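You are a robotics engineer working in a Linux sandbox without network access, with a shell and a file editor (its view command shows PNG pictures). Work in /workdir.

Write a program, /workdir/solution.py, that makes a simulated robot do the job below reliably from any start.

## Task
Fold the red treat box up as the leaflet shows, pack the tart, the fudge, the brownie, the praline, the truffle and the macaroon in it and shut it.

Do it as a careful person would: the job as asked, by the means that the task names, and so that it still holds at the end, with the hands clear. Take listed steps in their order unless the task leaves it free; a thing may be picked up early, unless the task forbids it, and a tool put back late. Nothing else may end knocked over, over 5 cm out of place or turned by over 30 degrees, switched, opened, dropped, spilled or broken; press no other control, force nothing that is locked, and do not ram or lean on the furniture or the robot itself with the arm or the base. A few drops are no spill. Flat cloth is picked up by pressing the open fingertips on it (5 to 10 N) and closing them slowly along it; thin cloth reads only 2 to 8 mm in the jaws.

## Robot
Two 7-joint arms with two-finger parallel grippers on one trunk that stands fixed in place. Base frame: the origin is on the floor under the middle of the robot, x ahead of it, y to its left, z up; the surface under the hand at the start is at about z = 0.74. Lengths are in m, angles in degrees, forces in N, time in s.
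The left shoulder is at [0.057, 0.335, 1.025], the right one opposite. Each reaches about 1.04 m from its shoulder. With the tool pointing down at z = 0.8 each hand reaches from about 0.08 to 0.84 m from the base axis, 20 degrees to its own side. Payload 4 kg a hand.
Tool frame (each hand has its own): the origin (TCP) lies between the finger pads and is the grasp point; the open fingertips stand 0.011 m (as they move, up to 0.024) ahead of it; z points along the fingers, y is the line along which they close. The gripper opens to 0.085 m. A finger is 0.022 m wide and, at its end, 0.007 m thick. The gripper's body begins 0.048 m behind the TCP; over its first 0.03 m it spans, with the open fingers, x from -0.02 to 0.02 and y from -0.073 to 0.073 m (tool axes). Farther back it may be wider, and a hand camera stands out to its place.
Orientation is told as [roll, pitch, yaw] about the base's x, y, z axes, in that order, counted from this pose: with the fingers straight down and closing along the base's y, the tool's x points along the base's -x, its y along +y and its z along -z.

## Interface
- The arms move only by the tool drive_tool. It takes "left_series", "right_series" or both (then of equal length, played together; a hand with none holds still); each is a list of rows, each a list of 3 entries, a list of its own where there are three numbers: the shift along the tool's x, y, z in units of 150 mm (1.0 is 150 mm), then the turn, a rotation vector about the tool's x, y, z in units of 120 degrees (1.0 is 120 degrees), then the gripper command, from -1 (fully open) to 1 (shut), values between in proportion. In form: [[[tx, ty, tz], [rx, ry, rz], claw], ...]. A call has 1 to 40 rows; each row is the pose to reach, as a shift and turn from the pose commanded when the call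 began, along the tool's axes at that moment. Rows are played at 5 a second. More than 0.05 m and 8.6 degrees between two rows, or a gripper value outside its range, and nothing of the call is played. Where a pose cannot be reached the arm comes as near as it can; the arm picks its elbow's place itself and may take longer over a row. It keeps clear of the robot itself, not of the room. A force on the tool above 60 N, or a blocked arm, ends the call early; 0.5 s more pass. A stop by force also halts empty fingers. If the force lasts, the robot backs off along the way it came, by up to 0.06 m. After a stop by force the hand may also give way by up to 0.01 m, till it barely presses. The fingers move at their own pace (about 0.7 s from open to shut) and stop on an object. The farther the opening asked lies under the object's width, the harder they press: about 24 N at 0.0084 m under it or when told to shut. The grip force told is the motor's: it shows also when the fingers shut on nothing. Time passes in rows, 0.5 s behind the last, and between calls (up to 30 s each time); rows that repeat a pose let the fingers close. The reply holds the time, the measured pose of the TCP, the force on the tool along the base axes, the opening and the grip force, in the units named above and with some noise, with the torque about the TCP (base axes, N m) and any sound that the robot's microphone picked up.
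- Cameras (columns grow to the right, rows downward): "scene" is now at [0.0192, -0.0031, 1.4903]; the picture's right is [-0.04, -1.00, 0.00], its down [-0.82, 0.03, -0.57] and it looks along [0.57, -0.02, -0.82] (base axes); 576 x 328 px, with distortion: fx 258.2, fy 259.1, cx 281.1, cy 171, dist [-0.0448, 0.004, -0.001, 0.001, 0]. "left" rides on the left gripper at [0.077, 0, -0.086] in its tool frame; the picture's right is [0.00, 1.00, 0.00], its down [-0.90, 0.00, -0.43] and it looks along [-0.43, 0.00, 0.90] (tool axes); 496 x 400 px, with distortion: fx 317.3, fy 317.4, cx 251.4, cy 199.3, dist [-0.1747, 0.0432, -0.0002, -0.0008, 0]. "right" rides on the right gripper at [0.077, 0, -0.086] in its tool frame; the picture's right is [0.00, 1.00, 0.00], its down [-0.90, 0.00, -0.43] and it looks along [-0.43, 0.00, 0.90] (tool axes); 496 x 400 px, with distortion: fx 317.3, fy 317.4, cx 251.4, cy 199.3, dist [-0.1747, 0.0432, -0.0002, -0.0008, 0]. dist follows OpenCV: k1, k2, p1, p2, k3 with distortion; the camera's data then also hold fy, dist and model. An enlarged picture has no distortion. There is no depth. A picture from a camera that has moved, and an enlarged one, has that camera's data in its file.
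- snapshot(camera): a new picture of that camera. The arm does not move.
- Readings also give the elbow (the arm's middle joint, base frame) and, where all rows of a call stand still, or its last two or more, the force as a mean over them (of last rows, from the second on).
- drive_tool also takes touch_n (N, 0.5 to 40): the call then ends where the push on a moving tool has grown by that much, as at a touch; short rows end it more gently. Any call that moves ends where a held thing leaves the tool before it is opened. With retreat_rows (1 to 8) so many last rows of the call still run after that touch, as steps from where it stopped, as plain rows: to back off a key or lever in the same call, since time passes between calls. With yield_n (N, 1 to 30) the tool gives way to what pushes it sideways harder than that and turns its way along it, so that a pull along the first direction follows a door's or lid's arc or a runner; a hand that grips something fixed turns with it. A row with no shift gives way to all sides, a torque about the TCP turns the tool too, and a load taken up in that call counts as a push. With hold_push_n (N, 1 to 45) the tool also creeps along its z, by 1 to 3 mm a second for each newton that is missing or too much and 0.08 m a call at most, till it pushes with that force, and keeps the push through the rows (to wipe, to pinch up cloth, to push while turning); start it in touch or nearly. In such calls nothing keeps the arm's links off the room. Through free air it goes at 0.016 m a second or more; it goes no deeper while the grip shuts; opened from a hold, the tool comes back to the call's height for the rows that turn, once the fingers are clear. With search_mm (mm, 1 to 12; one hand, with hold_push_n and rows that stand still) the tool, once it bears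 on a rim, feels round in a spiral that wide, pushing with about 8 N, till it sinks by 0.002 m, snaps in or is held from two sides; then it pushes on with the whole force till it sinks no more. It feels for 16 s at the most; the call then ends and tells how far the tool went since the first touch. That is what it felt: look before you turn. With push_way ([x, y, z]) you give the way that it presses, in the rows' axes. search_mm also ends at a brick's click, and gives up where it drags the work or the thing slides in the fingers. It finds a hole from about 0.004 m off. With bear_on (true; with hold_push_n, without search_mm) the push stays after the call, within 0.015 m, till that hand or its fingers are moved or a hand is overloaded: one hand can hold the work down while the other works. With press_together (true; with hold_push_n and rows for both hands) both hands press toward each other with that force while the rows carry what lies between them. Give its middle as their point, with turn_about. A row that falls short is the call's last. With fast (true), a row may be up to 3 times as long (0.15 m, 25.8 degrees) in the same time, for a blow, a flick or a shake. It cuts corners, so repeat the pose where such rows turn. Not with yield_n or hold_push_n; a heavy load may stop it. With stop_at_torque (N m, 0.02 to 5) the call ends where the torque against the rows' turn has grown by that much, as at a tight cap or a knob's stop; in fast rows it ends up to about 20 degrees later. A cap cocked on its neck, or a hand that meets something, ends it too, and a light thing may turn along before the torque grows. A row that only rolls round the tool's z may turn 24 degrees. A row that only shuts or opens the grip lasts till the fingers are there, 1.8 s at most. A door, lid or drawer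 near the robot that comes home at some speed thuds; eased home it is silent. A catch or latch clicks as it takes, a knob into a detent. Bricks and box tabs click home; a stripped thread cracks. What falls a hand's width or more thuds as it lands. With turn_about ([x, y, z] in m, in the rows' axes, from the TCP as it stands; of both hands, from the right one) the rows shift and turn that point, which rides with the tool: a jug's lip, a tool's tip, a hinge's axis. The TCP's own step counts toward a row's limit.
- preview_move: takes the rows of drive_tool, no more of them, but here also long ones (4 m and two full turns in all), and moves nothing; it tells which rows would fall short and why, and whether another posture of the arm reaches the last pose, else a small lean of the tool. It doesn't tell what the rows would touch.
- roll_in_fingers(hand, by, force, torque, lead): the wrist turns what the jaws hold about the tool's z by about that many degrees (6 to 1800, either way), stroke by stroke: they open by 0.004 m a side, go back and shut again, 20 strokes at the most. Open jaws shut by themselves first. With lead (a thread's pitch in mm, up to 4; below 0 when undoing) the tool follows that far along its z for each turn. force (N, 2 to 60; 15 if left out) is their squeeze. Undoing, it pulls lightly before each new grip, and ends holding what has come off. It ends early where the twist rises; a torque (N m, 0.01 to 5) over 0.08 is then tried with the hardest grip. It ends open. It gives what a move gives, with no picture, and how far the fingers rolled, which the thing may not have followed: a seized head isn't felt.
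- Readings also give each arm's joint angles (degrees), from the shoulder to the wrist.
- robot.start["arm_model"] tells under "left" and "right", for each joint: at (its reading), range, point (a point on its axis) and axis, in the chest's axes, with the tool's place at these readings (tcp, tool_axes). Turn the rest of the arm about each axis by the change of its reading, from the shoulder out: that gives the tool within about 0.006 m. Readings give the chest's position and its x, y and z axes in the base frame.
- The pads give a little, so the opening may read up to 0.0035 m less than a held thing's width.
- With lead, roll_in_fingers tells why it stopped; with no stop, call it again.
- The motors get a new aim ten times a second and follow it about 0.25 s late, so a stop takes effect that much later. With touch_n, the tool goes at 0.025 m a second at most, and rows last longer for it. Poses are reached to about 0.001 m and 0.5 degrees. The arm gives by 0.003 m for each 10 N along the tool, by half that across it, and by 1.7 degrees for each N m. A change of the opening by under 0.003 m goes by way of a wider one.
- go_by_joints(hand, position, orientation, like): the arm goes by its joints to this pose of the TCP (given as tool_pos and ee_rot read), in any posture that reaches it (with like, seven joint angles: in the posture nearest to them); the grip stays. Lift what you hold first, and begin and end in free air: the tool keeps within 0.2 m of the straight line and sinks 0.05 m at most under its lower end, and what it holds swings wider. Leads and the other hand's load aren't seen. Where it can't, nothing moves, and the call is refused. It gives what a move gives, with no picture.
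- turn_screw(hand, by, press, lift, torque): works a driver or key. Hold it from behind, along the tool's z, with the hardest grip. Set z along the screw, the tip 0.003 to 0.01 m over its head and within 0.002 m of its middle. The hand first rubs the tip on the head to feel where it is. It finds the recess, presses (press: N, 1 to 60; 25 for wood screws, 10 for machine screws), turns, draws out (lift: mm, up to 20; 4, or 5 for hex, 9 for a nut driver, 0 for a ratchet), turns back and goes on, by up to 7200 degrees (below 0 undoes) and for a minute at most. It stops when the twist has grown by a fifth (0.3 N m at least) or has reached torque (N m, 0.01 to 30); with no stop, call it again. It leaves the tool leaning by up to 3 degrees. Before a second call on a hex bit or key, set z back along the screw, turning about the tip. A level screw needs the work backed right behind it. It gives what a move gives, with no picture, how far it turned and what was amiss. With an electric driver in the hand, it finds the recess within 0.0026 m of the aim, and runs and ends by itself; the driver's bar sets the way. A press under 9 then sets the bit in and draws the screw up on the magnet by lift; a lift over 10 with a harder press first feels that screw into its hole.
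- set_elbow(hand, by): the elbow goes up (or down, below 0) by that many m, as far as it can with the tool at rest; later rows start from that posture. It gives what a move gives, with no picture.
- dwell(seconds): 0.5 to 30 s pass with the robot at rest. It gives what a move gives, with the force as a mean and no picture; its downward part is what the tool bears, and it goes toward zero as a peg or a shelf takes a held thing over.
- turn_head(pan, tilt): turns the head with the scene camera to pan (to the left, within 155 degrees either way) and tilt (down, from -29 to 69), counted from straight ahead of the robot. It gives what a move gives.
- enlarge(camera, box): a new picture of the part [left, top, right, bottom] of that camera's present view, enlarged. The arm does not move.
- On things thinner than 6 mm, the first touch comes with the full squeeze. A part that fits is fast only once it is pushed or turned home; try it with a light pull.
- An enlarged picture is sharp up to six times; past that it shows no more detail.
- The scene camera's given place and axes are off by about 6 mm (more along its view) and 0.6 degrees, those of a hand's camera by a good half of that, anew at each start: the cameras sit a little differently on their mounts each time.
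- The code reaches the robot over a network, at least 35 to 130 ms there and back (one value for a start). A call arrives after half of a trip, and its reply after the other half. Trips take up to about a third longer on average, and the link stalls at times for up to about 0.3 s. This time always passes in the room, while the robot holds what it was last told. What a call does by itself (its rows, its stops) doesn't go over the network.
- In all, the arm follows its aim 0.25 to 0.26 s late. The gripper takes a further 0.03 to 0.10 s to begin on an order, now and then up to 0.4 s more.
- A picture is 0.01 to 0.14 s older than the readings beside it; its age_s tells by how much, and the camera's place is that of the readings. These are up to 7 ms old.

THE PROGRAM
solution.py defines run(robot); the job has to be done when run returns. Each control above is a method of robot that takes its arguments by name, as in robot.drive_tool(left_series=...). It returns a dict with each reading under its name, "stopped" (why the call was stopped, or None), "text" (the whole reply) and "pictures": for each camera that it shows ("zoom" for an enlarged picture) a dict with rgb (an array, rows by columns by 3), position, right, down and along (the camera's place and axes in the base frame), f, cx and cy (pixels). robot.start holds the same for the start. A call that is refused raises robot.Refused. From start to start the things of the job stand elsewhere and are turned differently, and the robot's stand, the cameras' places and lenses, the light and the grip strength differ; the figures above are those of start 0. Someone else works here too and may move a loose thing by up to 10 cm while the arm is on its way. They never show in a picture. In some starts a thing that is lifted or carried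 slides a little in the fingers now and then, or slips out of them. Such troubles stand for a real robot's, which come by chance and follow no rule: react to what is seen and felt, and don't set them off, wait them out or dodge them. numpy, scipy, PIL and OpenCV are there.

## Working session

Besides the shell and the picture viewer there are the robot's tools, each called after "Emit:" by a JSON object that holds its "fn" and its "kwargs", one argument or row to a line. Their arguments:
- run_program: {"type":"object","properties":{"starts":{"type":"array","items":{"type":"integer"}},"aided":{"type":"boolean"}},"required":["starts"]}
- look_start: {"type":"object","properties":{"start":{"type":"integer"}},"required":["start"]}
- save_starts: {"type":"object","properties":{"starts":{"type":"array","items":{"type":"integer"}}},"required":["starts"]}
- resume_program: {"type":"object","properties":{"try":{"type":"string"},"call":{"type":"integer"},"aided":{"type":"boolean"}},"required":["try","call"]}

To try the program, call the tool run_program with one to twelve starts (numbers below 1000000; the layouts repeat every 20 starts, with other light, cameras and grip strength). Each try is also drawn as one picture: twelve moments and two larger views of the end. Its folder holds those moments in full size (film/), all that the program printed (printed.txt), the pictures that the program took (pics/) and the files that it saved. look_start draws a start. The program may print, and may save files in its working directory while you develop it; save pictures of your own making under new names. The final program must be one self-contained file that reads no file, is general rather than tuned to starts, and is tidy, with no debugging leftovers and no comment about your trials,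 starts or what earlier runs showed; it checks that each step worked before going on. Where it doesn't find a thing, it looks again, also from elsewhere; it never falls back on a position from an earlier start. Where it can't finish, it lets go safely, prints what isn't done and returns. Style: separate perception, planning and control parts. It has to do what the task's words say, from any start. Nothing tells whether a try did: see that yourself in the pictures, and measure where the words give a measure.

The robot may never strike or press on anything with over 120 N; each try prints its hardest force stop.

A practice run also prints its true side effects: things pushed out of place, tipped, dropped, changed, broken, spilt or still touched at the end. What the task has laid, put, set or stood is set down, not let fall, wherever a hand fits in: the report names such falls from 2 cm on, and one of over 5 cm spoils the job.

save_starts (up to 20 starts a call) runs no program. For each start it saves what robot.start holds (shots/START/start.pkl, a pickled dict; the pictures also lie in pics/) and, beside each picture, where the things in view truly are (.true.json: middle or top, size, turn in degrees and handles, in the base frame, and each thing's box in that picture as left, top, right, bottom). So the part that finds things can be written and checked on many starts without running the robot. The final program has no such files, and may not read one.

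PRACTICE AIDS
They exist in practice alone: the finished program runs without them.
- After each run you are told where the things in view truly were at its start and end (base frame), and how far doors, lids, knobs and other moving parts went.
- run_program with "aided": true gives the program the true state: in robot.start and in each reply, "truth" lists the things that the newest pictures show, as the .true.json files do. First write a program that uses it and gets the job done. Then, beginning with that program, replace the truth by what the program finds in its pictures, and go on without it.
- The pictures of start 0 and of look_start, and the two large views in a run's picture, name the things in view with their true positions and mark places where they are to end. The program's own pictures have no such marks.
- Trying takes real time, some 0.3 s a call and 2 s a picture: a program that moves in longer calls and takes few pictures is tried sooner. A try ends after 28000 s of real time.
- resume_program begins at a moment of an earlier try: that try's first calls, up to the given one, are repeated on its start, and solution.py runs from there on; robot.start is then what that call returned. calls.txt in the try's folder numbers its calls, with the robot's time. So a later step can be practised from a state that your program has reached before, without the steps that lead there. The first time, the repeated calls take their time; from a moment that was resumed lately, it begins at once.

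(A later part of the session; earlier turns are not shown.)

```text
truly, at the start (base frame, m): red treat box middle [0.506, -0.067, 0.741], turned 175.0 degrees; tart middle [0.437, 0.217, 0.749], turned 148.0 degrees; red treat box inside top [0.506, -0.069, 0.743], turned 175.0 degrees; fudge middle [0.276, 0.125, 0.749], turned 27.0 degrees; brownie middle [0.524, 0.392, 0.749], turned -73.0 degrees; praline middle [0.553, 0.217, 0.748], turned 117.0 degrees; truffle middle [0.462, 0.323, 0.753], turned 58.0 degrees; macaroon middle [0.309, 0.271, 0.752], turned -110.0 degrees; red treat box right side middle [0.387, -0.056, 0.741], turned to 0.0 degrees (shut 90.0, open 0.0); red treat box right front ear middle [0.399, 0.066, 0.741], turned to -0.0 degrees (shut 90.0, open 0.0); red treat box right back ear middle [0.376, -0.178, 0.741], turned to 0.0 degrees (shut 90.0, open 0.0); red treat box front wall middle [0.517, 0.056, 0.741], turned to -0.0 degrees (shut 90.0, open 0.0); red treat box back wall middle [0.494, -0.191, 0.741], turned to -0.0 degrees (shut 90.0, open 0.0); red treat box wall top middle [0.52, 0.087, 0.741], turned to -0.0 degrees (shut 90.0, open 0.0); red treat box inner wall middle [0.523, 0.117, 0.741], turned to -0.0 degrees (shut 90.0, open 0.0); red treat box left side middle [0.624, -0.078, 0.741], turned to 0.0 degrees (shut 90.0, open 0.0)
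truly, at the end (base frame, m): red treat box middle [0.449, -0.121, 0.741], turned -180.0 degrees; tart middle [0.397, -0.099, 0.752], turned 148.0 degrees; red treat box inside top [0.449, -0.123, 0.743], turned -180.0 degrees; fudge middle [0.398, -0.159, 0.752], turned 0.0 degrees; brownie middle [0.45, -0.096, 0.752], turned -90.0 degrees; praline middle [0.503, -0.097, 0.751], turned 117.0 degrees; truffle middle [0.503, -0.158, 0.756], turned 100.0 degrees; macaroon middle [0.449, -0.158, 0.755], turned -109.0 degrees; red treat box wall top middle [0.449, -0.028, 0.797], turned to 80.6 degrees (shut 90.0, open 0.0); red treat box front wall middle [0.449, -0.024, 0.769], turned to 89.6 degrees (shut 90.0, open 0.0); red treat box right front ear middle [0.386, -0.028, 0.769], turned to 89.6 degrees (shut 90.0, open 0.0); red treat box lid flap middle [0.449, -0.036, 0.777], turned to 88.4 degrees (shut 90.0, open 0.0); red treat box inner wall middle [0.449, -0.031, 0.77], turned to 98.5 degrees (shut 90.0, open 0.0); red treat box right back ear middle [0.387, -0.215, 0.769], turned to 89.5 degrees (shut 90.0, open 0.0); red treat box left front ear middle [0.511, -0.027, 0.769], turned to 89.6 degrees (shut 90.0, open 0.0); red treat box back wall middle [0.45, -0.219, 0.769], turned to 87.6 degrees (shut 90.0, open 0.0)
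truly, parts that move: red treat box right side turns from 90 (shut) to 0 (open) degrees: 0 at the start, 0 to 158.6 on the way, 89.5 at the end; red treat box right front ear turns from 90 (shut) to 0 (open) degrees: -0 at the start, -69.7 to 158.2 on the way, 89.6 at the end; red treat box right back ear turns from 90 (shut) to 0 (open) degrees: 0 at the start, -69.6 to 159.7 on the way, 89.5 at the end; red treat box front wall turns from 90 (shut) to 0 (open) degrees: -0 at the start, -0 to 90.5 on the way, 89.6 at the end; red treat box back wall turns from 90 (shut) to 0 (open) degrees: -0 at the start, -0.1 to 90.4 on the way, 87.6 at the end; red treat box wall top turns from 90 (shut) to 0 (open) degrees: -0 at the start, -0.2 to 97.3 on the way, 80.6 at the end; red treat box inner wall turns from 90 (shut) to 0 (open) degrees: -0 at the start, -0 to 109.3 on the way, 98.5 at the end; red treat box left side turns from 90 (shut) to 0 (open) degrees: 0 at the start, 0 to 159.3 on the way, 89.9 at the end
The box is folded, packed and shut.

start 150: the program ran to its end; ended at 573 s after 350 calls; force stops 0; side effects: none; picture: runs/083_start150/film.png
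truly, at the start (base frame, m): red treat box middle [0.45, -0.132, 0.741], turned 171.0 degrees; tart middle [0.591, 0.328, 0.749], turned -175.0 degrees; red treat box inside top [0.449, -0.134, 0.743], turned 171.0 degrees; fudge middle [0.522, 0.253, 0.749], turned 47.0 degrees; brownie middle [0.602, 0.048, 0.749], turned 14.0 degrees; praline middle [0.507, 0.136, 0.748], turned -26.0 degrees; truffle middle [0.709, 0.222, 0.753], turned -99.0 degrees; macaroon middle [0.631, 0.144, 0.752], turned -4.0 degrees; red treat box left side middle [0.568, -0.151, 0.741], turned to -0.0 degrees (shut 90.0, open 0.0); red treat box left front ear middle [0.586, -0.029, 0.741], turned to -0.0 degrees (shut 90.0, open 0.0); red treat box front wall middle [0.469, -0.01, 0.741], turned to -0.0 degrees (shut 90.0, open 0.0); red treat box wall top middle [0.473, 0.021, 0.741], turned to -0.0 degrees (shut 90.0, open 0.0); red treat box inner wall middle [0.478, 0.051, 0.741], turned to -0.0 degrees (shut 90.0, open 0.0); red treat box left back ear middle [0.549, -0.272, 0.741], turned to 0.0 degrees (shut 90.0, open 0.0); red treat box back wall middle [0.431, -0.255, 0.741], turned to -0.0 degrees (shut 90.0, open 0.0); red treat box right side middle [0.332, -0.114, 0.741], turned to -0.0 degrees (shut 90.0, open 0.0)
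truly, at the end (base frame, m): red treat box middle [0.47, -0.106, 0.741], turned -180.0 degrees; tart middle [0.418, -0.082, 0.752], turned -176.0 degrees; red treat box inside top [0.47, -0.107, 0.743], turned -180.0 degrees; fudge middle [0.416, -0.142, 0.752], turned -1.0 degrees; brownie middle [0.472, -0.081, 0.752], turned 0.0 degrees; praline middle [0.523, -0.084, 0.751], turned -26.0 degrees; truffle middle [0.522, -0.148, 0.756], turned -100.0 degrees; macaroon middle [0.468, -0.142, 0.755], turned -2.0 degrees; red treat box wall top middle [0.47, -0.012, 0.797], turned to 77.8 degrees (shut 90.0, open 0.0); red treat box right front ear middle [0.407, -0.012, 0.769], turned to 89.6 degrees (shut 90.0, open 0.0); red treat box front wall middle [0.47, -0.009, 0.769], turned to 89.6 degrees (shut 90.0, open 0.0); red treat box lid flap middle [0.47, -0.021, 0.777], turned to 88.4 degrees (shut 90.0, open 0.0); red treat box inner wall middle [0.47, -0.016, 0.771], turned to 101.3 degrees (shut 90.0, open 0.0); red treat box left front ear middle [0.532, -0.012, 0.769], turned to 89.6 degrees (shut 90.0, open 0.0); red treat box right back ear middle [0.407, -0.199, 0.769], turned to 89.5 degrees (shut 90.0, open 0.0); red treat box back wall middle [0.47, -0.203, 0.769], turned to 87.6 degrees (shut 90.0, open 0.0)
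truly, parts that move: red treat box left side turns from 90 (shut) to 0 (open) degrees: -0 at the start, -0 to 159 on the way, 89.5 at the end; red treat box left front ear turns from 90 (shut) to 0 (open) degrees: -0 at the start, -70.8 to 162.7 on the way, 89.6 at the end; red treat box front wall turns from 90 (shut) to 0 (open) degrees: -0 at the start, -0 to 90.6 on the way, 89.6 at the end; red treat box wall top turns from 90 (shut) to 0 (open) degrees: -0 at the start, -0.3 to 80.4 on the way, 77.8 at the end; red treat box inner wall turns from 90 (shut) to 0 (open) degrees: -0 at the start, -0 to 132 on the way, 101.3 at the end; red treat box left back ear turns from 90 (shut) to 0 (open) degrees: 0 at the start, -70.8 to 163.1 on the way, 89.5 at the end; red treat box back wall turns from 90 (shut) to 0 (open) degrees: -0 at the start, -0.1 to 90.5 on the way, 87.6 at the end; red treat box right side turns from 90 (shut) to 0 (open) degrees: -0 at the start, -0 to 158.3 on the way, 89.5 at the end
The box is folded, packed and shut.

start 151: the program ran to its end; ended at 583 s after 346 calls; force stops 0; side effects: none; picture: runs/083_start151/film.png
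truly, at the start (base frame, m): red treat box middle [0.468, -0.211, 0.741], turned -179.0 degrees; tart middle [0.474, 0.208, 0.749], turned 84.0 degrees; red treat box inside top [0.468, -0.212, 0.743], turned -179.0 degrees; fudge middle [0.549, 0.266, 0.749], turned -138.0 degrees; brownie middle [0.519, 0.113, 0.749], turned 0.0 degrees; praline middle [0.344, 0.115, 0.748], turned 152.0 degrees; truffle middle [0.393, 0.221, 0.753], turned 4.0 degrees; macaroon middle [0.6, 0.045, 0.752], turned -170.0 degrees; red treat box front wall middle [0.466, -0.086, 0.741], turned to -0.0 degrees (shut 90.0, open 0.0); red treat box wall top middle [0.465, -0.056, 0.741], turned to -0.0 degrees (shut 90.0, open 0.0); red treat box inner wall middle [0.464, -0.025, 0.741], turned to -0.0 degrees (shut 90.0, open 0.0); red treat box right front ear middle [0.347, -0.091, 0.741], turned to -0.0 degrees (shut 90.0, open 0.0); red treat box left front ear middle [0.585, -0.085, 0.741], turned to -0.0 degrees (shut 90.0, open 0.0); red treat box right side middle [0.349, -0.213, 0.741], turned to 0.0 degrees (shut 90.0, open 0.0); red treat box left side middle [0.588, -0.208, 0.741], turned to 0.0 degrees (shut 90.0, open 0.0); red treat box back wall middle [0.471, -0.335, 0.741], turned to -0.0 degrees (shut 90.0, open 0.0)
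truly, at the end (base frame, m): red treat box middle [0.465, -0.109, 0.741], turned -179.0 degrees; tart middle [0.413, -0.087, 0.752], turned 84.0 degrees; red treat box inside top [0.465, -0.11, 0.743], turned -179.0 degrees; fudge middle [0.415, -0.147, 0.752], turned -179.0 degrees; brownie middle [0.469, -0.083, 0.752], turned 1.0 degrees; praline middle [0.518, -0.085, 0.751], turned 153.0 degrees; truffle middle [0.52, -0.146, 0.756], turned 4.0 degrees; macaroon middle [0.464, -0.145, 0.755], turned -169.0 degrees; red treat box wall top middle [0.464, -0.015, 0.797], turned to 78.4 degrees (shut 90.0, open 0.0); red treat box right front ear middle [0.401, -0.017, 0.769], turned to 89.6 degrees (shut 90.0, open 0.0); red treat box front wall middle [0.464, -0.012, 0.769], turned to 89.6 degrees (shut 90.0, open 0.0); red treat box lid flap middle [0.464, -0.024, 0.777], turned to 88.4 degrees (shut 90.0, open 0.0); red treat box inner wall middle [0.464, -0.019, 0.771], turned to 100.7 degrees (shut 90.0, open 0.0); red treat box left front ear middle [0.526, -0.014, 0.769], turned to 89.6 degrees (shut 90.0, open 0.0); red treat box right back ear middle [0.405, -0.203, 0.769], turned to 89.5 degrees (shut 90.0, open 0.0); red treat box back wall middle [0.467, -0.207, 0.769], turned to 87.6 degrees (shut 90.0, open 0.0)
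truly, parts that move: red treat box front wall turns from 90 (shut) to 0 (open) degrees: -0 at the start, -0 to 90.5 on the way, 89.6 at the end; red treat box wall top turns from 90 (shut) to 0 (open) degrees: -0 at the start, -0 to 80.5 on the way, 78.4 at the end; red treat box inner wall turns from 90 (shut) to 0 (open) degrees: -0 at the start, -0 to 121.2 on the way, 100.7 at the end; red treat box right front ear turns from 90 (shut) to 0 (open) degrees: -0 at the start, -69.6 to 159.6 on the way, 89.6 at the end; red treat box left front ear turns from 90 (shut) to 0 (open) degrees: -0 at the start, -72.7 to 162.4 on the way, 89.6 at the end; red treat box right side turns from 90 (shut) to 0 (open) degrees: 0 at the start, 0 to 158.6 on the way, 89.5 at the end; red treat box left side turns from 90 (shut) to 0 (open) degrees: 0 at the start, 0 to 159.3 on the way, 89.5 at the end; red treat box back wall turns from 90 (shut) to 0 (open) degrees: -0 at the start, -0.1 to 90.5 on the way, 87.6 at the end
The box is folded, packed and shut.
```

```bash
cd /workdir; ls runs/083_start148 runs/083_start148/pics | head -150; tail -75 runs/083_start148/calls.txt | cut -c1-220
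```

```text
runs/083_start148:
calls.txt
film
film.png
pics
printed.txt
solution.py

runs/083_start148/pics:
000_left.json
000_left.png
000_right.json
000_right.png
000_scene.json
000_scene.png
006_scene.json
006_scene.png
007_zoom.json
007_zoom.png
008_zoom.json
008_zoom.png
010_left.json
010_left.png
011_right.json
011_right.png
014_left.json
014_left.png
015_right.json
015_right.png
027_scene.json
027_scene.png
028_zoom.json
028_zoom.png
030_zoom.json
030_zoom.png
031_left.json
031_left.png
033_zoom.json
033_zoom.png
047_zoom.json
047_zoom.png
048_right.json
048_right.png
058_zoom.json
058_zoom.png
059_right.json
059_right.png
073_zoom.json
073_zoom.png
074_right.json
074_right.png
084_zoom.json
084_zoom.png
085_right.json
085_right.png
091_zoom.json
091_zoom.png
092_right.json
092_right.png
096_zoom.json
096_zoom.png
097_right.json
097_right.png
104_zoom.json
104_zoom.png
105_right.json
105_right.png
107_zoom.json
107_zoom.png
115_zoom.json
115_zoom.png
116_left.json
116_left.png
119_zoom.json
119_zoom.png
120_left.json
120_left.png
124_zoom.json
124_zoom.png
125_left.json
125_left.png
137_zoom.json
137_zoom.png
138_left.json
138_left.png
163_zoom.json
163_zoom.png
169_zoom.json
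169_zoom.png
170_left.json
170_left.png
173_zoom.json
173_zoom.png
186_zoom.json
186_zoom.png
187_right.json
187_right.png
193_zoom.json
193_zoom.png
194_right.json
194_right.png
206_zoom.json
206_zoom.png
207_right.json
207_right.png
213_zoom.json
213_zoom.png
214_right.json
214_right.png
227_zoom.json
227_zoom.png
228_right.json
228_right.png
234_zoom.json
234_zoom.png
235_right.json
235_right.png
241_zoom.json
241_zoom.png
242_left.json
242_left.png
244_zoom.json
244_zoom.png
258_zoom.json
258_zoom.png
259_right.json
259_right.png
267_zoom.json
267_zoom.png
268_right.json
268_right.png
274_left.json
274_left.png
275_scene.json
275_scene.png
276_zoom.json
276_zoom.png
278_zoom.json
278_zoom.png
279_left.json
279_left.png
284_zoom.json
284_zoom.png
289_left.json
289_left.png
291_zoom.json
291_zoom.png
292_left.json
292_left.png
300_left.json
288 470.5 s enlarge
289 471.0 s snapshot
290 473.1 s drive_tool
291 474.7 s drive_tool
292 475.6 s drive_tool
293 478.8 s drive_tool
294 484.4 s drive_tool
295 484.5 s enlarge
296 484.9 s snapshot
297 487.3 s drive_tool
298 488.9 s drive_tool
299 489.6 s drive_tool
300 494.1 s drive_tool
301 497.1 s drive_tool
302 497.2 s enlarge
303 497.7 s snapshot
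304 500.6 s drive_tool
305 502.6 s drive_tool
306 503.4 s drive_tool
307 507.4 s drive_tool
308 507.5 s enlarge
309 508.0 s snapshot
310 510.1 s drive_tool
311 511.9 s drive_tool
312 512.7 s drive_tool
313 516.5 s drive_tool
314 516.6 s enlarge
315 517.1 s snapshot
316 520.2 s drive_tool
317 521.8 s drive_tool
318 522.6 s drive_tool
319 525.7 s drive_tool
320 530.3 s drive_tool
321 530.4 s enlarge
322 530.8 s snapshot
323 535.2 s drive_tool
324 538.6 s drive_tool
325 540.0 s drive_tool
326 541.0 s drive_tool
327 542.0 s drive_tool
328 546.6 s drive_tool
329 550.8 s drive_tool
330 550.9 s enlarge
331 551.5 s snapshot
332 556.9 s drive_tool
333 559.0 s drive_tool
334 559.8 s drive_tool
335 561.1 s drive_tool
336 563.7 s set_elbow
337 566.4 s drive_tool
338 570.9 s drive_tool
339 571.0 s enlarge
340 571.5 s snapshot
341 573.7 s drive_tool
342 575.4 s drive_tool
343 576.2 s drive_tool
344 577.8 s drive_tool
345 580.8 s set_elbow
346 581.6 s drive_tool
347 582.6 s drive_tool
348 583.6 s drive_tool
349 584.9 s drive_tool
350 585.7 s drive_tool
351 588.3 s drive_tool
352 589.9 s drive_tool
353 591.7 s drive_tool
354 592.5 s drive_tool
355 593.3 s drive_tool
356 595.4 s drive_tool
357 596.8 s drive_tool
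358 598.2 s drive_tool
359 599.0 s drive_tool
360 601.0 s drive_tool
361 601.8 s drive_tool
362 602.6 s drive_tool
```

View /workdir/runs/083_start148/film.png

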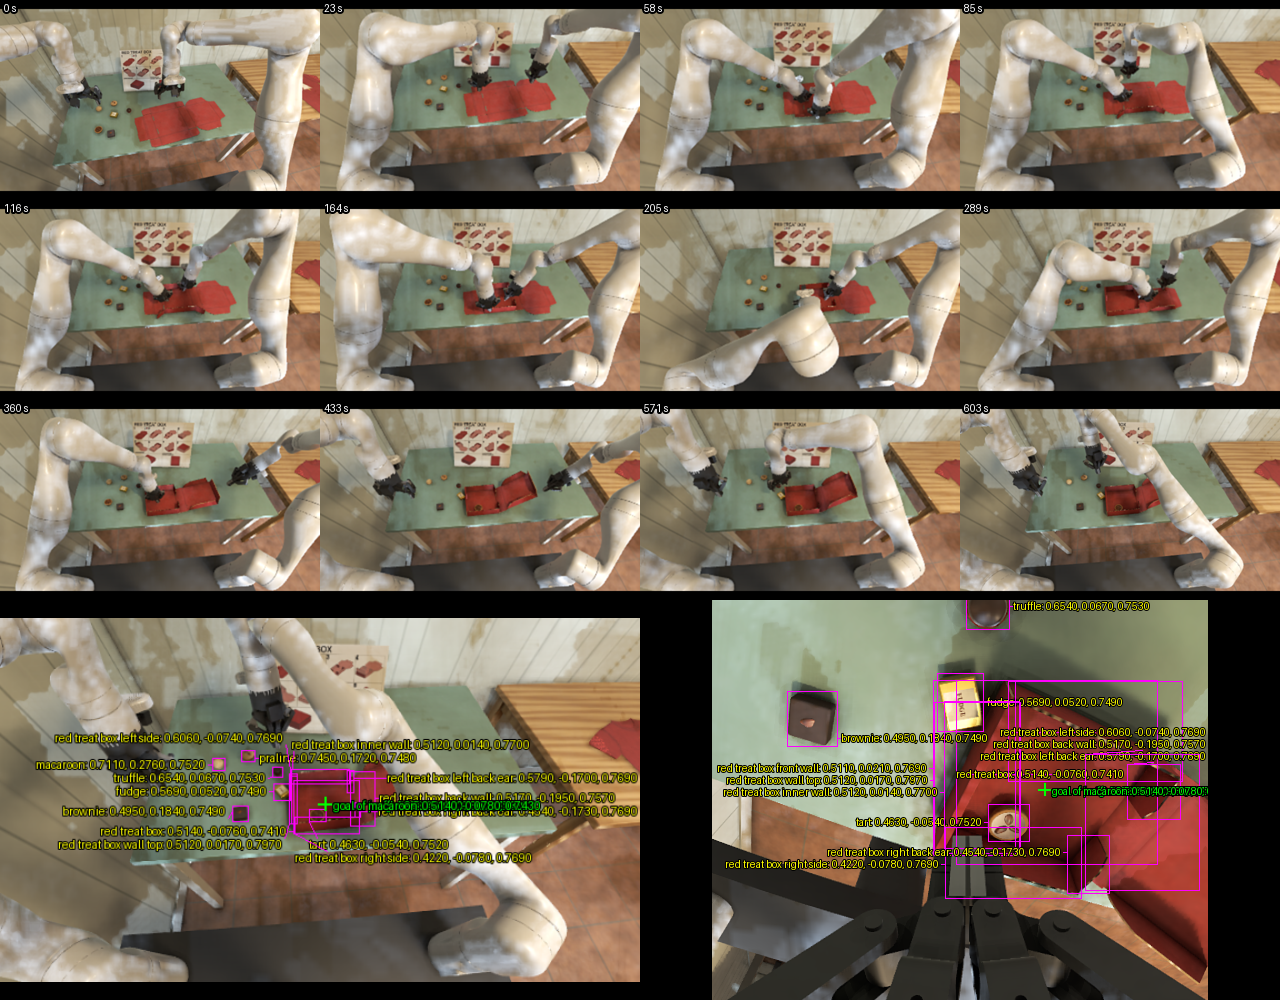

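```bash
cd /workdir; cat src/d_planning.py
```

```text
# ======================================================================================
# Planning (box axes, unless a Frame or Pose is returned)
# ======================================================================================

LID = LID_FOLD - FLAP_FOLD
BEST_PLACE = vec(0.47, -0.17)
WRISTS_APART = 0.2


def lean_in_reach(hand, frame, points, lean=(0, 0), ease=(1.0, 1.0), others=()):
    """The lean nearest to the wished one at which a hand reaches these points and keeps off the other hand's poses.

    ease weighs a change along x and y.
    """
    extra = np.stack(np.meshgrid(*[np.arange(-30.0, 31.0)] * 2), axis=-1).reshape(-1, 2)
    tilts = np.radians(extra + lean)
    size = np.linalg.norm(tilts, axis=1, keepdims=True)
    ups = frame.way(np.hstack([tilts * np.sinc(size / np.pi), np.cos(size)]))
    wrists = frame.point(np.atleast_2d(points))[:, None] + ups * (WRIST_TO_TCP + tip_reach(0))
    spans = np.linalg.norm(wrists - SHOULDER[hand], axis=-1)
    misses = np.abs(spans - np.clip(spans, *WRIST_RANGE)).max(axis=0)
    for other in others:
        misses += np.maximum(WRISTS_APART - np.linalg.norm(wrists - other.wrist, axis=-1), 0).max(axis=0) / 5
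    return extra[np.argmin(misses * 5000 + np.linalg.norm(extra / ease, axis=1))] + lean


def bearable(hand, pose):
    """How hard an arm can bear down at a pose; stretched out, it gives too much."""
    return float(np.interp(norm((pose.tip - SHOULDER[hand])[:2]), [0.6, 0.79, 0.87, 0.93], [32, 27, 20, 17]))


def tip_droop(lean):
    """How much lower than its middle a leaning fingertip's corner is."""
    return HALF_FINGER * sind(abs(lean[0])) + 0.0075 * sind(abs(lean[1]))


def choose_work_place(table, frame):
    """Where the blank lies on the table, in reach of both hands and with room for them; None if it lies well."""
    needs = [(*point[:2], 0.012) for panel in PANELS.values() for point in panel.rim[::12]]
    needs += [(-0.163, 0.03, 0.010), (0.0, 0.232, 0.024), (0.18, 0.15, 0.005)]
    needs = np.array(needs + [(0.215, y, 0.008) for y in np.linspace(-0.28, 0.06, 6)])
    covered = np.array([(x, y) for y in np.arange(-0.1, 0.21, 0.02) for x in np.arange(-0.12, 0.13, 0.02) if y < 0.15 or abs(x) < 0.09])

    def costs(places, yaw):
        def room(spots):
            return table.room(places[:, None] + spots @ turn(UP, yaw)[:2, :2].T)

        crowding = np.maximum(needs[:, 2] - room(needs[:, :2]), 0).max(axis=1)
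        astray = np.sum(((places - BEST_PLACE) / 0.05) ** 2, axis=1) + (wrap(yaw) / 3) ** 2
        return (crowding / 0.003) ** 2 + astray + 200 * (room(covered).min(axis=1) < 0)

    places = np.stack(np.meshgrid(np.arange(0.36, 0.63, 0.005), np.arange(-0.42, -0.04, 0.01)), axis=-1).reshape(-1, 2)
    options = {yaw: costs(places, yaw) for yaw in (-6, -3, 0, 3, 6)}
    yaw = min(options, key=lambda yaw: options[yaw].min())
    if costs(frame.origin[None, :2], frame.yaw)[0] < options[yaw].min() + 2.0:
        return None
    return Frame([*places[options[yaw].argmin()], frame.origin[2]], yaw)


def drag_path(frame, goal):
    """Places that take the blank back from the treats and to the goal, and a little past it for the fingers' slip."""
    drawn_back = Frame(frame.point([0, min(0.0, frame.local(goal.origin)[1]) / 2, 0]), frame.yaw)
    past = Frame(goal.origin, frame.yaw + 1.2 * wrap(goal.yaw - frame.yaw))
    return [frame, drawn_back] + [drawn_back.towards(past, share) for share in np.linspace(0, 1, 7)[1:]]


def slide_forward(table, frame):
    """The shift that brings the lid within the left hand's reach and leaves room to take the treats."""
    wished = max(0.0, np.interp(frame.origin[0], [0.39, 0.50], [-0.20, -0.06]) - frame.origin[1])
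    shifts = np.stack(np.meshgrid(np.arange(-0.02, 0.031, 0.005), np.arange(0, wished + 0.001, 0.005), [0.0]), axis=-1).reshape(-1, 3)
    costs = ((wished - shifts[:, 1]) / 0.025) ** 2 + (shifts[:, 0] / 0.012) ** 2
    tray = [(x, y, 0) for x in np.linspace(-HALF_WIDTH, HALF_WIDTH, 9) for y in np.linspace(-0.03, HALF_DEPTH, 6)]
    for spots, room in ((tray, 0.048), ([(-0.15, -0.24, 0), (0.205, -0.24, 0)], 0.008)):
        costs += (np.maximum(room - table.room(frame.point(shifts[:, None] + spots)), 0).max(axis=1) / 0.005) ** 2
    return frame.way(shifts[costs.argmin()])


class Flap:
    """A panel whose parent lies flat, and the fingertip's places when folding it up."""

    def __init__(self, name, along):
        panel = PANELS[name]
        self.out, self.length = panel.out, panel.length
        self.fold = self.out * (panel.corners[0] @ self.out) + np.abs(np.cross(self.out, UP)) * along
        self.yaw = 180 if abs(self.out[0]) > 0.5 else 90

    def beside(self, gap, height):
        return self.fold + self.out * (self.length + HALF_FINGER + gap) + UP * height

    def behind(self, angle):
        """Against the panel's outer face, near its free edge, when it stands at that angle."""
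        if angle < 90:
            out, up = self.length * cosd(angle), max(0.001, self.length * sind(angle) - 0.013)
        else:
            out, up = (self.length - 0.013) * vec(cosd(angle), sind(angle))
        return (self.fold + self.out * (out + HALF_FINGER + CARD / 2 * sind(angle))
                + UP * (up + CARD / 2 * (1 - min(0, cosd(angle)))))

    def lean(self, frame, points, wish=(0, 0)):
        return lean_in_reach("right", frame, points, wish, ease=1 - 0.8 * np.abs(self.out[:2]))

    def creasing(self, frame, angle):
        """The right hand's way under the raised panel and over with it."""
        points = [self.beside(0.008, 0.014), self.beside(0.004, 0.003)] + [self.behind(a) for a in np.linspace(15, angle, 10)]
        way, lean = [], vec(0, 0)
        for point in points:
            lean = self.lean(frame, [point], 0.7 * lean) if way[1:] else self.lean(frame, points[:2])
            way.append(frame.pose(point + UP * tip_droop(lean) / 2, self.yaw, lean))
        return way


def behind_ear(frame, hand, sx, sy, angle, lean):
    """The fingertip low on the outer face of an ear that is turned in by that angle."""
    normal = vec(sx * cosd(angle), sy * sind(angle), 0)
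    spot = vec(sx * (HALF_WIDTH + 0.001 - 0.042 * sind(angle)), sy * (EAR_FOLD + 0.042 * cosd(angle)),
               0.008 + 0.006 * sind(max(angle, 0)))
    spot += normal * (CARD / 2 + HALF_FINGER * abs(cosd(angle)) + 0.0075 * abs(sind(angle)))
    return frame.pose(spot, lean=lean_in_reach(hand, frame, spot, lean + 10 * normal[:2], 1 - 0.7 * np.abs(normal[:2])))


def lean_along_front(frame):
    """How far the left hand has to lean along the front wall to reach its foot."""
    return lean_in_reach("left", frame, [0, 0.085, 0.01], ease=(1.0, 0.01))[0]


def astride_front(frame, inner, outer, height, lean=0):
    """The jaws astride the front wall, their tips at these distances from the box's middle, the inner one so high."""
    along, opening = lean_along_front(frame), max(0.0, outer - inner) / cosd(lean)
    height += HALF_FINGER * sind(abs(along)) / 2 - opening / 2 * sind(lean)
    return frame.pose([0, (inner + outer) / 2, height], lean=(along, lean), opening=opening)


def holding_flap(frame, rise, opening, depth=0.025):
    """The jaws astride the lid's flap, the back wall and the lid being raised as one by that angle."""
    end = vec(0, -HALF_DEPTH, CARD / 2) + (WALL + LID) * vec(0, -cosd(rise), sind(rise))
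    spot = end + (PANELS["flap"].length - depth) * vec(0, -cosd(rise + 82), sind(rise + 82))
    return frame.pose(spot, lean=(0, rise * 0.85 - 8), opening=opening)


LID_LEAN, WALL_LEAN = 35, 45


def behind_lid(frame, height):
    """The leaning finger clear of the open lid's end."""
    return frame.pose([0, -0.39, height], 90, (0, -LID_LEAN))


def under_lid_end(frame, rise):
    """The leaning finger under the lid's end, the back wall and the lid being raised as one."""
    end = vec(0, -HALF_DEPTH, CARD / 2) + (WALL + LID) * vec(0, -cosd(rise), sind(rise))
    spot = end + 0.025 * vec(0, sind(LID_LEAN), -cosd(LID_LEAN)) - 0.0125 * vec(0, cosd(LID_LEAN), sind(LID_LEAN))
    return frame.pose(spot, 90, (0, -LID_LEAN))


def on_lid(frame, swing, radius, lean=LID_LEAN, bend=0):
    """The fingertip on the lid's outer face, so far from its fold, which is bent at least so far.

    swing is 90 upright and 180 shut.
    """
    rise = min(swing - bend, 90)
    fold = vec(0, -HALF_DEPTH - WALL * cosd(rise), CARD / 2 + WALL * sind(rise))
    gap = CARD / 2 + HALF_FINGER * abs(sind(swing + lean))
    spot = fold + radius * vec(0, -cosd(swing), sind(swing)) - gap * vec(0, sind(swing), cosd(swing))
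    return frame.pose(spot, 90, (0, -lean))


def down_behind_lid(frame):
    """The finger's way up with the lid's end, and down behind the lid to the foot of the back wall."""
    way = [under_lid_end(frame, rise) for rise in (22, 30, 38, 48, 58)]
    way += [on_lid(frame, *stage) for stage in ((65, 0.158), (72, 0.12, WALL_LEAN), (72, 0.05, WALL_LEAN))]
    return way + [frame.pose([0, -0.154, 0.045], 90, (0, -WALL_LEAN))]


def against_back_wall(frame):
    """The finger's way that turns the back wall upright."""
    return [frame.pose([0, y, z], 90, (0, -WALL_LEAN)) for y, z in ((-0.154, 0.02), (-0.135, 0.025), (-0.118, 0.033), (-0.104, 0.037))]


def over_with_straight_lid(frame):
    """The finger's ways that stand the lid up and that swing it till its wings are in; it only ever slides down the lid."""
    up = [under_lid_end(frame, rise) for rise in (22, 30, 38, 48, 58)]
    up += [on_lid(frame, *stage) for stage in ((65, 0.158), (75, 0.158), (85, 0.158), (95, 0.14), (105, 0.11), (115, 0.085))]
    return up, [on_lid(frame, *stage) for stage in ((124, 0.075), (133, 0.07), (142, 0.06), (150, 0.055), (158, 0.05), (158, 0.05))]


def over_with_bent_lid(frame, bend):
    """The same for a lid whose fold is bent: close to the fold, so that the back wall stands before the wings come down."""
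    up = [on_lid(frame, rise + bend, 0.03, WALL_LEAN, bend) for rise in (40, 55)]
    over = [on_lid(frame, rise + bend + more, 0.03, WALL_LEAN, bend + more) for rise, more in ((65, 3), (75, 6), (83, 9), (90, 12))]
    stages = ((124, 0.03), (133, 0.03), (142, 0.03), (150, 0.035), (158, 0.05), (158, 0.05))
    return up, over + [on_lid(frame, swing, radius) for swing, radius in stages if swing > min(105 + bend, 157)]


FINGER = [(0.0, 0.0075, 0.011), (0.007, 0.013, 0.0135), (0.022, 0.014, 0.0135), (0.036, 0.022, 0.0195),
          (0.044, 0.027, 0.0195), (0.051, 0.0315, 0.0195), (0.07, 0.0315, 0.0195)]  # up from its tip, thickness, half width
HAND_BODY = [(0.108, 0.097, -0.025), (0.108, 0.097, 0.025), (0.109, -0.055, -0.03), (0.109, -0.055, 0.03),
             (0.2, 0.05, 0), (0.2, -0.05, 0), (0.33, 0.06, 0), (0.33, -0.06, 0)]  # up from the fingertips, x, y
TAKING_PLAY, LEAVING_PLAY = 0.014, 0.006  # by which the jaws stand wider than a treat
WALL_IN_JAWS = -0.03  # counts as the clearance of a grasp that would take the box along
CARRY_LOW, CARRY_HIGH = 0.04, 0.076
OVER_WALLS, OVER_LID = 0.09, 0.22
BESIDE_LID = 0.17


def passing_height(frame, start, end):
    """How high the fingertips have to pass from one point to another while the lid stands open."""
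    x, y, _ = frame.local(np.linspace(start, end, 20)).T
    return OVER_LID if np.any((np.abs(x) < BESIDE_LID + 0.03) & (y < -0.1)) else OVER_WALLS


def clearance(points, frame, others):
    """How far points are from the walls of the open box, from its lid and from other pieces."""
    x, y, z = np.moveaxis(frame.local(points), -1, 0)
    walls = np.abs(np.maximum(np.abs(x) - HALF_WIDTH, np.abs(y + 0.002) - 0.092)) - CARD
    lid = np.max([np.abs(x) - HALF_WIDTH, y + 0.115, -0.33 - y, z + 0.75 * y + 0.012], axis=0)
    return np.min([np.maximum(walls, z - WALL - CARD), lid] + [piece.distance(points) for piece in others], axis=0)


def straddles_wall(frame, place, opening):
    """Whether jaws that stand so wide about a place would have a wall of the box between them."""
    ends = frame.local(place.point([[0, -opening / 2, 0], [0, opening / 2, 0]]))
    return np.prod(np.abs(ends[:, :2]).max(axis=1) - HALF_WIDTH) < 0


def gripping(place, pitch, opening):
    """The jaws round a treat, closing along y of its place, the wrist leaning back by the pitch."""
    return place.pose([0, 0, 0.003 + tip_droop((pitch, 0))], lean=(-pitch, 0), opening=opening)


def hand_fit(hand, origins, yaw, pitch, opening):
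    """For a hand gripping at each of these places: points on its outside, and a cost for being out of reach."""
    pose = gripping(Frame(np.zeros(3), yaw), pitch, opening)
    outside = [pose.behind(up, x * half, side * (opening / 2 + thick))
               for up, thick, half in FINGER for x in (-1, 0, 1) for side in (-1, 1)]
    outside += [pose.behind(*corner) for corner in HAND_BODY]
    spans = np.linalg.norm(origins[:, None] + pose.wrist + np.outer([0, CARRY_HIGH], UP) - SHOULDER[hand], axis=-1)
    misses = np.abs(spans - np.clip(spans, *WRIST_RANGE)).max(axis=1)
    return origins[:, None] + outside, (misses / 0.004) ** 2


class Transfer:
    """How a hand takes a piece and where it puts it. It keeps its pitch, so that the treat stays level."""

    PITCHES = [(pitch, pitch) for pitch in (0, 5, -5, 10, -10, 15, 20, 25, 30)]  # at taking and at putting

    def __init__(self, hand, pitches, name, piece, frame, table, others, foiled):
        self.hand, self.name, self.treat, self.table = hand, name, piece.treat, table
        self.foiled = [grasp.yaw for grasp in foiled if norm(grasp.origin - piece.origin) < 0.02]  # yaws that have failed here
        self.pitch, self.last_pitch = pitches
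        taking, self.grasp, self.span, self.gap = min(self._grasps(piece, frame, others), key=lambda grasp: grasp[0])
        putting, self.slot = self.find_slot(frame, others)
        self.cost = taking + putting + abs(self.pitch) / 8

    def _grasps(self, piece, frame, others):
        """The ways to take the piece: cost, place, the piece's width between the jaws, and the hand's clearance."""
        treat, table = piece.treat, self.table
        yaws = np.arange(-120, 111, 10) if treat.is_round else wrap(piece.yaw + np.arange(0, 360, 90))
        for yaw in yaws[(yaws >= -120) & (yaws <= 110)]:
            span = treat.size[int(treat.is_round or abs(wrap(yaw - piece.yaw, 180)) < 45)]
            for aside in (0.0, -0.004, 0.004):
                grasp = Frame(Frame(piece.origin, yaw).point([aside, 0, 0]), yaw)
                outside, cost = hand_fit(self.hand, grasp.origin[None], yaw, self.pitch, span + TAKING_PLAY)
                gap = WALL_IN_JAWS if straddles_wall(frame, grasp, span + TAKING_PLAY) else clearance(outside, frame, others).min()
                crowding = max(0.0, 0.012 - gap, 0.025 - table.off_leaflet(outside).min())
                camera_out = max(0.0, -table.support(grasp.point([[0.1, 0, 0]]))[0])
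                cost += (crowding / 0.003) ** 2 + (yaw / 70) ** 2 + min(camera_out / 0.02, 2) + abs(aside) / 0.0005
                cost += sum(max(0.0, 10 - abs(yaw - foiled) / 4) for foiled in self.foiled)
                yield cost[0] + 12 * (span > treat.width + 0.004), grasp, span, gap

    def find_slot(self, frame, others):
        """The cost and the place of the best room in the box, as near to the treat's own slot as can be."""
        treat = TREATS[self.name]
        shifts = np.stack(np.meshgrid(*[np.arange(-0.12, 0.121, 0.004)] * 2, [0.0]), axis=-1).reshape(-1, 3)
        shifts = shifts[np.abs(treat.slot + shifts)[:, :2].max(axis=1) < 0.081 - treat.size[0] / 2]
        body = np.vstack([treat.outline, (treat.outline + np.roll(treat.outline, 1, axis=0)) / 2, np.zeros(3)])
        origins, options = frame.point(treat.slot + shifts), []
        for turned in (0, -90, 90):
            yaw = frame.yaw + turned
            outside, cost = hand_fit(self.hand, origins, yaw, self.pitch, self.span + LEAVING_PLAY)
            gap = clearance(np.hstack([outside, origins[:, None] + Frame(UP * 0.001, yaw).point(body)]), frame, others).min(axis=1)
            cost += (np.maximum(0.002 - gap, 0) / 0.001) ** 2 + np.linalg.norm(shifts, axis=1) / 0.004 + abs(turned) / 20
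            options.append((cost.min(), Piece(self.treat, origins[cost.argmin()], yaw)))
        return min(options, key=lambda option: option[0])

    def carrying(self, frame, start, opening):
        """The way from a place to over the slot: round the lid, low over the table, higher over the walls."""
        x, y, _ = frame.local(start.origin)
        round_lid = [frame.point([np.copysign(max(abs(x), BESIDE_LID), x), at, 0]) for at in (y, -0.03) if y < -0.1]
        corners = [start.origin, *round_lid, self.slot.origin]
        spots = np.vstack([np.linspace(a, b, max(4, 2 + int(norm(b - a) / 0.025))) for a, b in zip(corners, corners[1:])])
        heights = np.interp(np.abs(frame.local(spots)[:, :2]).max(axis=1) - HALF_DEPTH, [0.075, 0.11], [CARRY_HIGH, CARRY_LOW])
        spots[:, 2] = frame.origin[2] + heights - 0.003
        turns = np.linspace((start.yaw, self.pitch), (self.slot.yaw, self.last_pitch), len(spots))
        return [gripping(Frame(spot, yaw), pitch, opening) for spot, (yaw, pitch) in zip(spots, turns)]


class Righting(Transfer):
    """A transfer to bare table on which the hand changes its pitch, to turn a tumbled piece back."""

    PITCHES = [(first, last) for first in range(-30, 46, 15) for last in range(-30, 46, 15) if abs(last - first) >= 30]

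    def _strain(self, origins, yaw, pitch):
        """A cost for leaning towards or away from the shoulder rather than across, and for leaning out to the side."""
        lean = Frame(np.zeros(3), yaw).way([-sind(pitch), 0, 0])
        out = origins[:, :2] - SHOULDER[self.hand][:2]
        radial = out @ lean[:2] / np.linalg.norm(out, axis=1)
        return (radial / 0.25) ** 2 + (np.maximum(np.abs(origins[:, 1] + lean[1] * WRIST_TO_TCP) - 0.38, 0) / 0.008) ** 2

    def _grasps(self, piece, frame, others):
        for cost, grasp, span, gap in super()._grasps(piece, frame, others):
            top = turn(grasp.axes[:, 1], self.pitch - self.last_pitch) @ piece.top
            tilt = np.degrees(np.arctan2(norm(top[:2]), top[2]))
            yield cost + tilt / 4 + self._strain(grasp.origin[None], grasp.yaw, self.pitch)[0], grasp, span, gap

    def find_slot(self, frame, others):
        """The cost and the place of a spot near by where the piece may roll a little."""
        shifts = np.stack(np.meshgrid(*[np.arange(-0.15, 0.151, 0.03)] * 2, [0.0]), axis=-1).reshape(-1, 3)
        origins, options = vec(*self.grasp.origin[:2], frame.origin[2]) + shifts, []
        room = np.min([clearance(origins, frame, others), self.table.support(origins), self.table.off_leaflet(origins)], axis=0)
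        for yaw in range(-90, 91, 30):
            outside, cost = hand_fit(self.hand, origins, yaw, self.last_pitch, self.span + LEAVING_PLAY)
            gap = np.minimum(clearance(outside, frame, others), self.table.off_leaflet(outside)).min(axis=1)
            cost += (np.maximum(np.maximum(0.07 - room, 0.02 - gap), 0) / 0.005) ** 2 + self._strain(origins, yaw, self.last_pitch)
            cost += np.linalg.norm(shifts, axis=1) / 0.06 + abs(yaw - self.grasp.yaw) / 90
            options.append((cost.min(), Piece(self.treat, origins[cost.argmin()], yaw)))
        return min(options, key=lambda option: option[0])


def lies_clear(piece, frame):
    """Whether a piece lies in the box and out of the way of the lid's wings and flap."""
    x, y, _ = frame.local(piece.corners).T
    return np.abs(x).max() < 0.085 and y.min() > -0.095 and y.max() < 0.082
```

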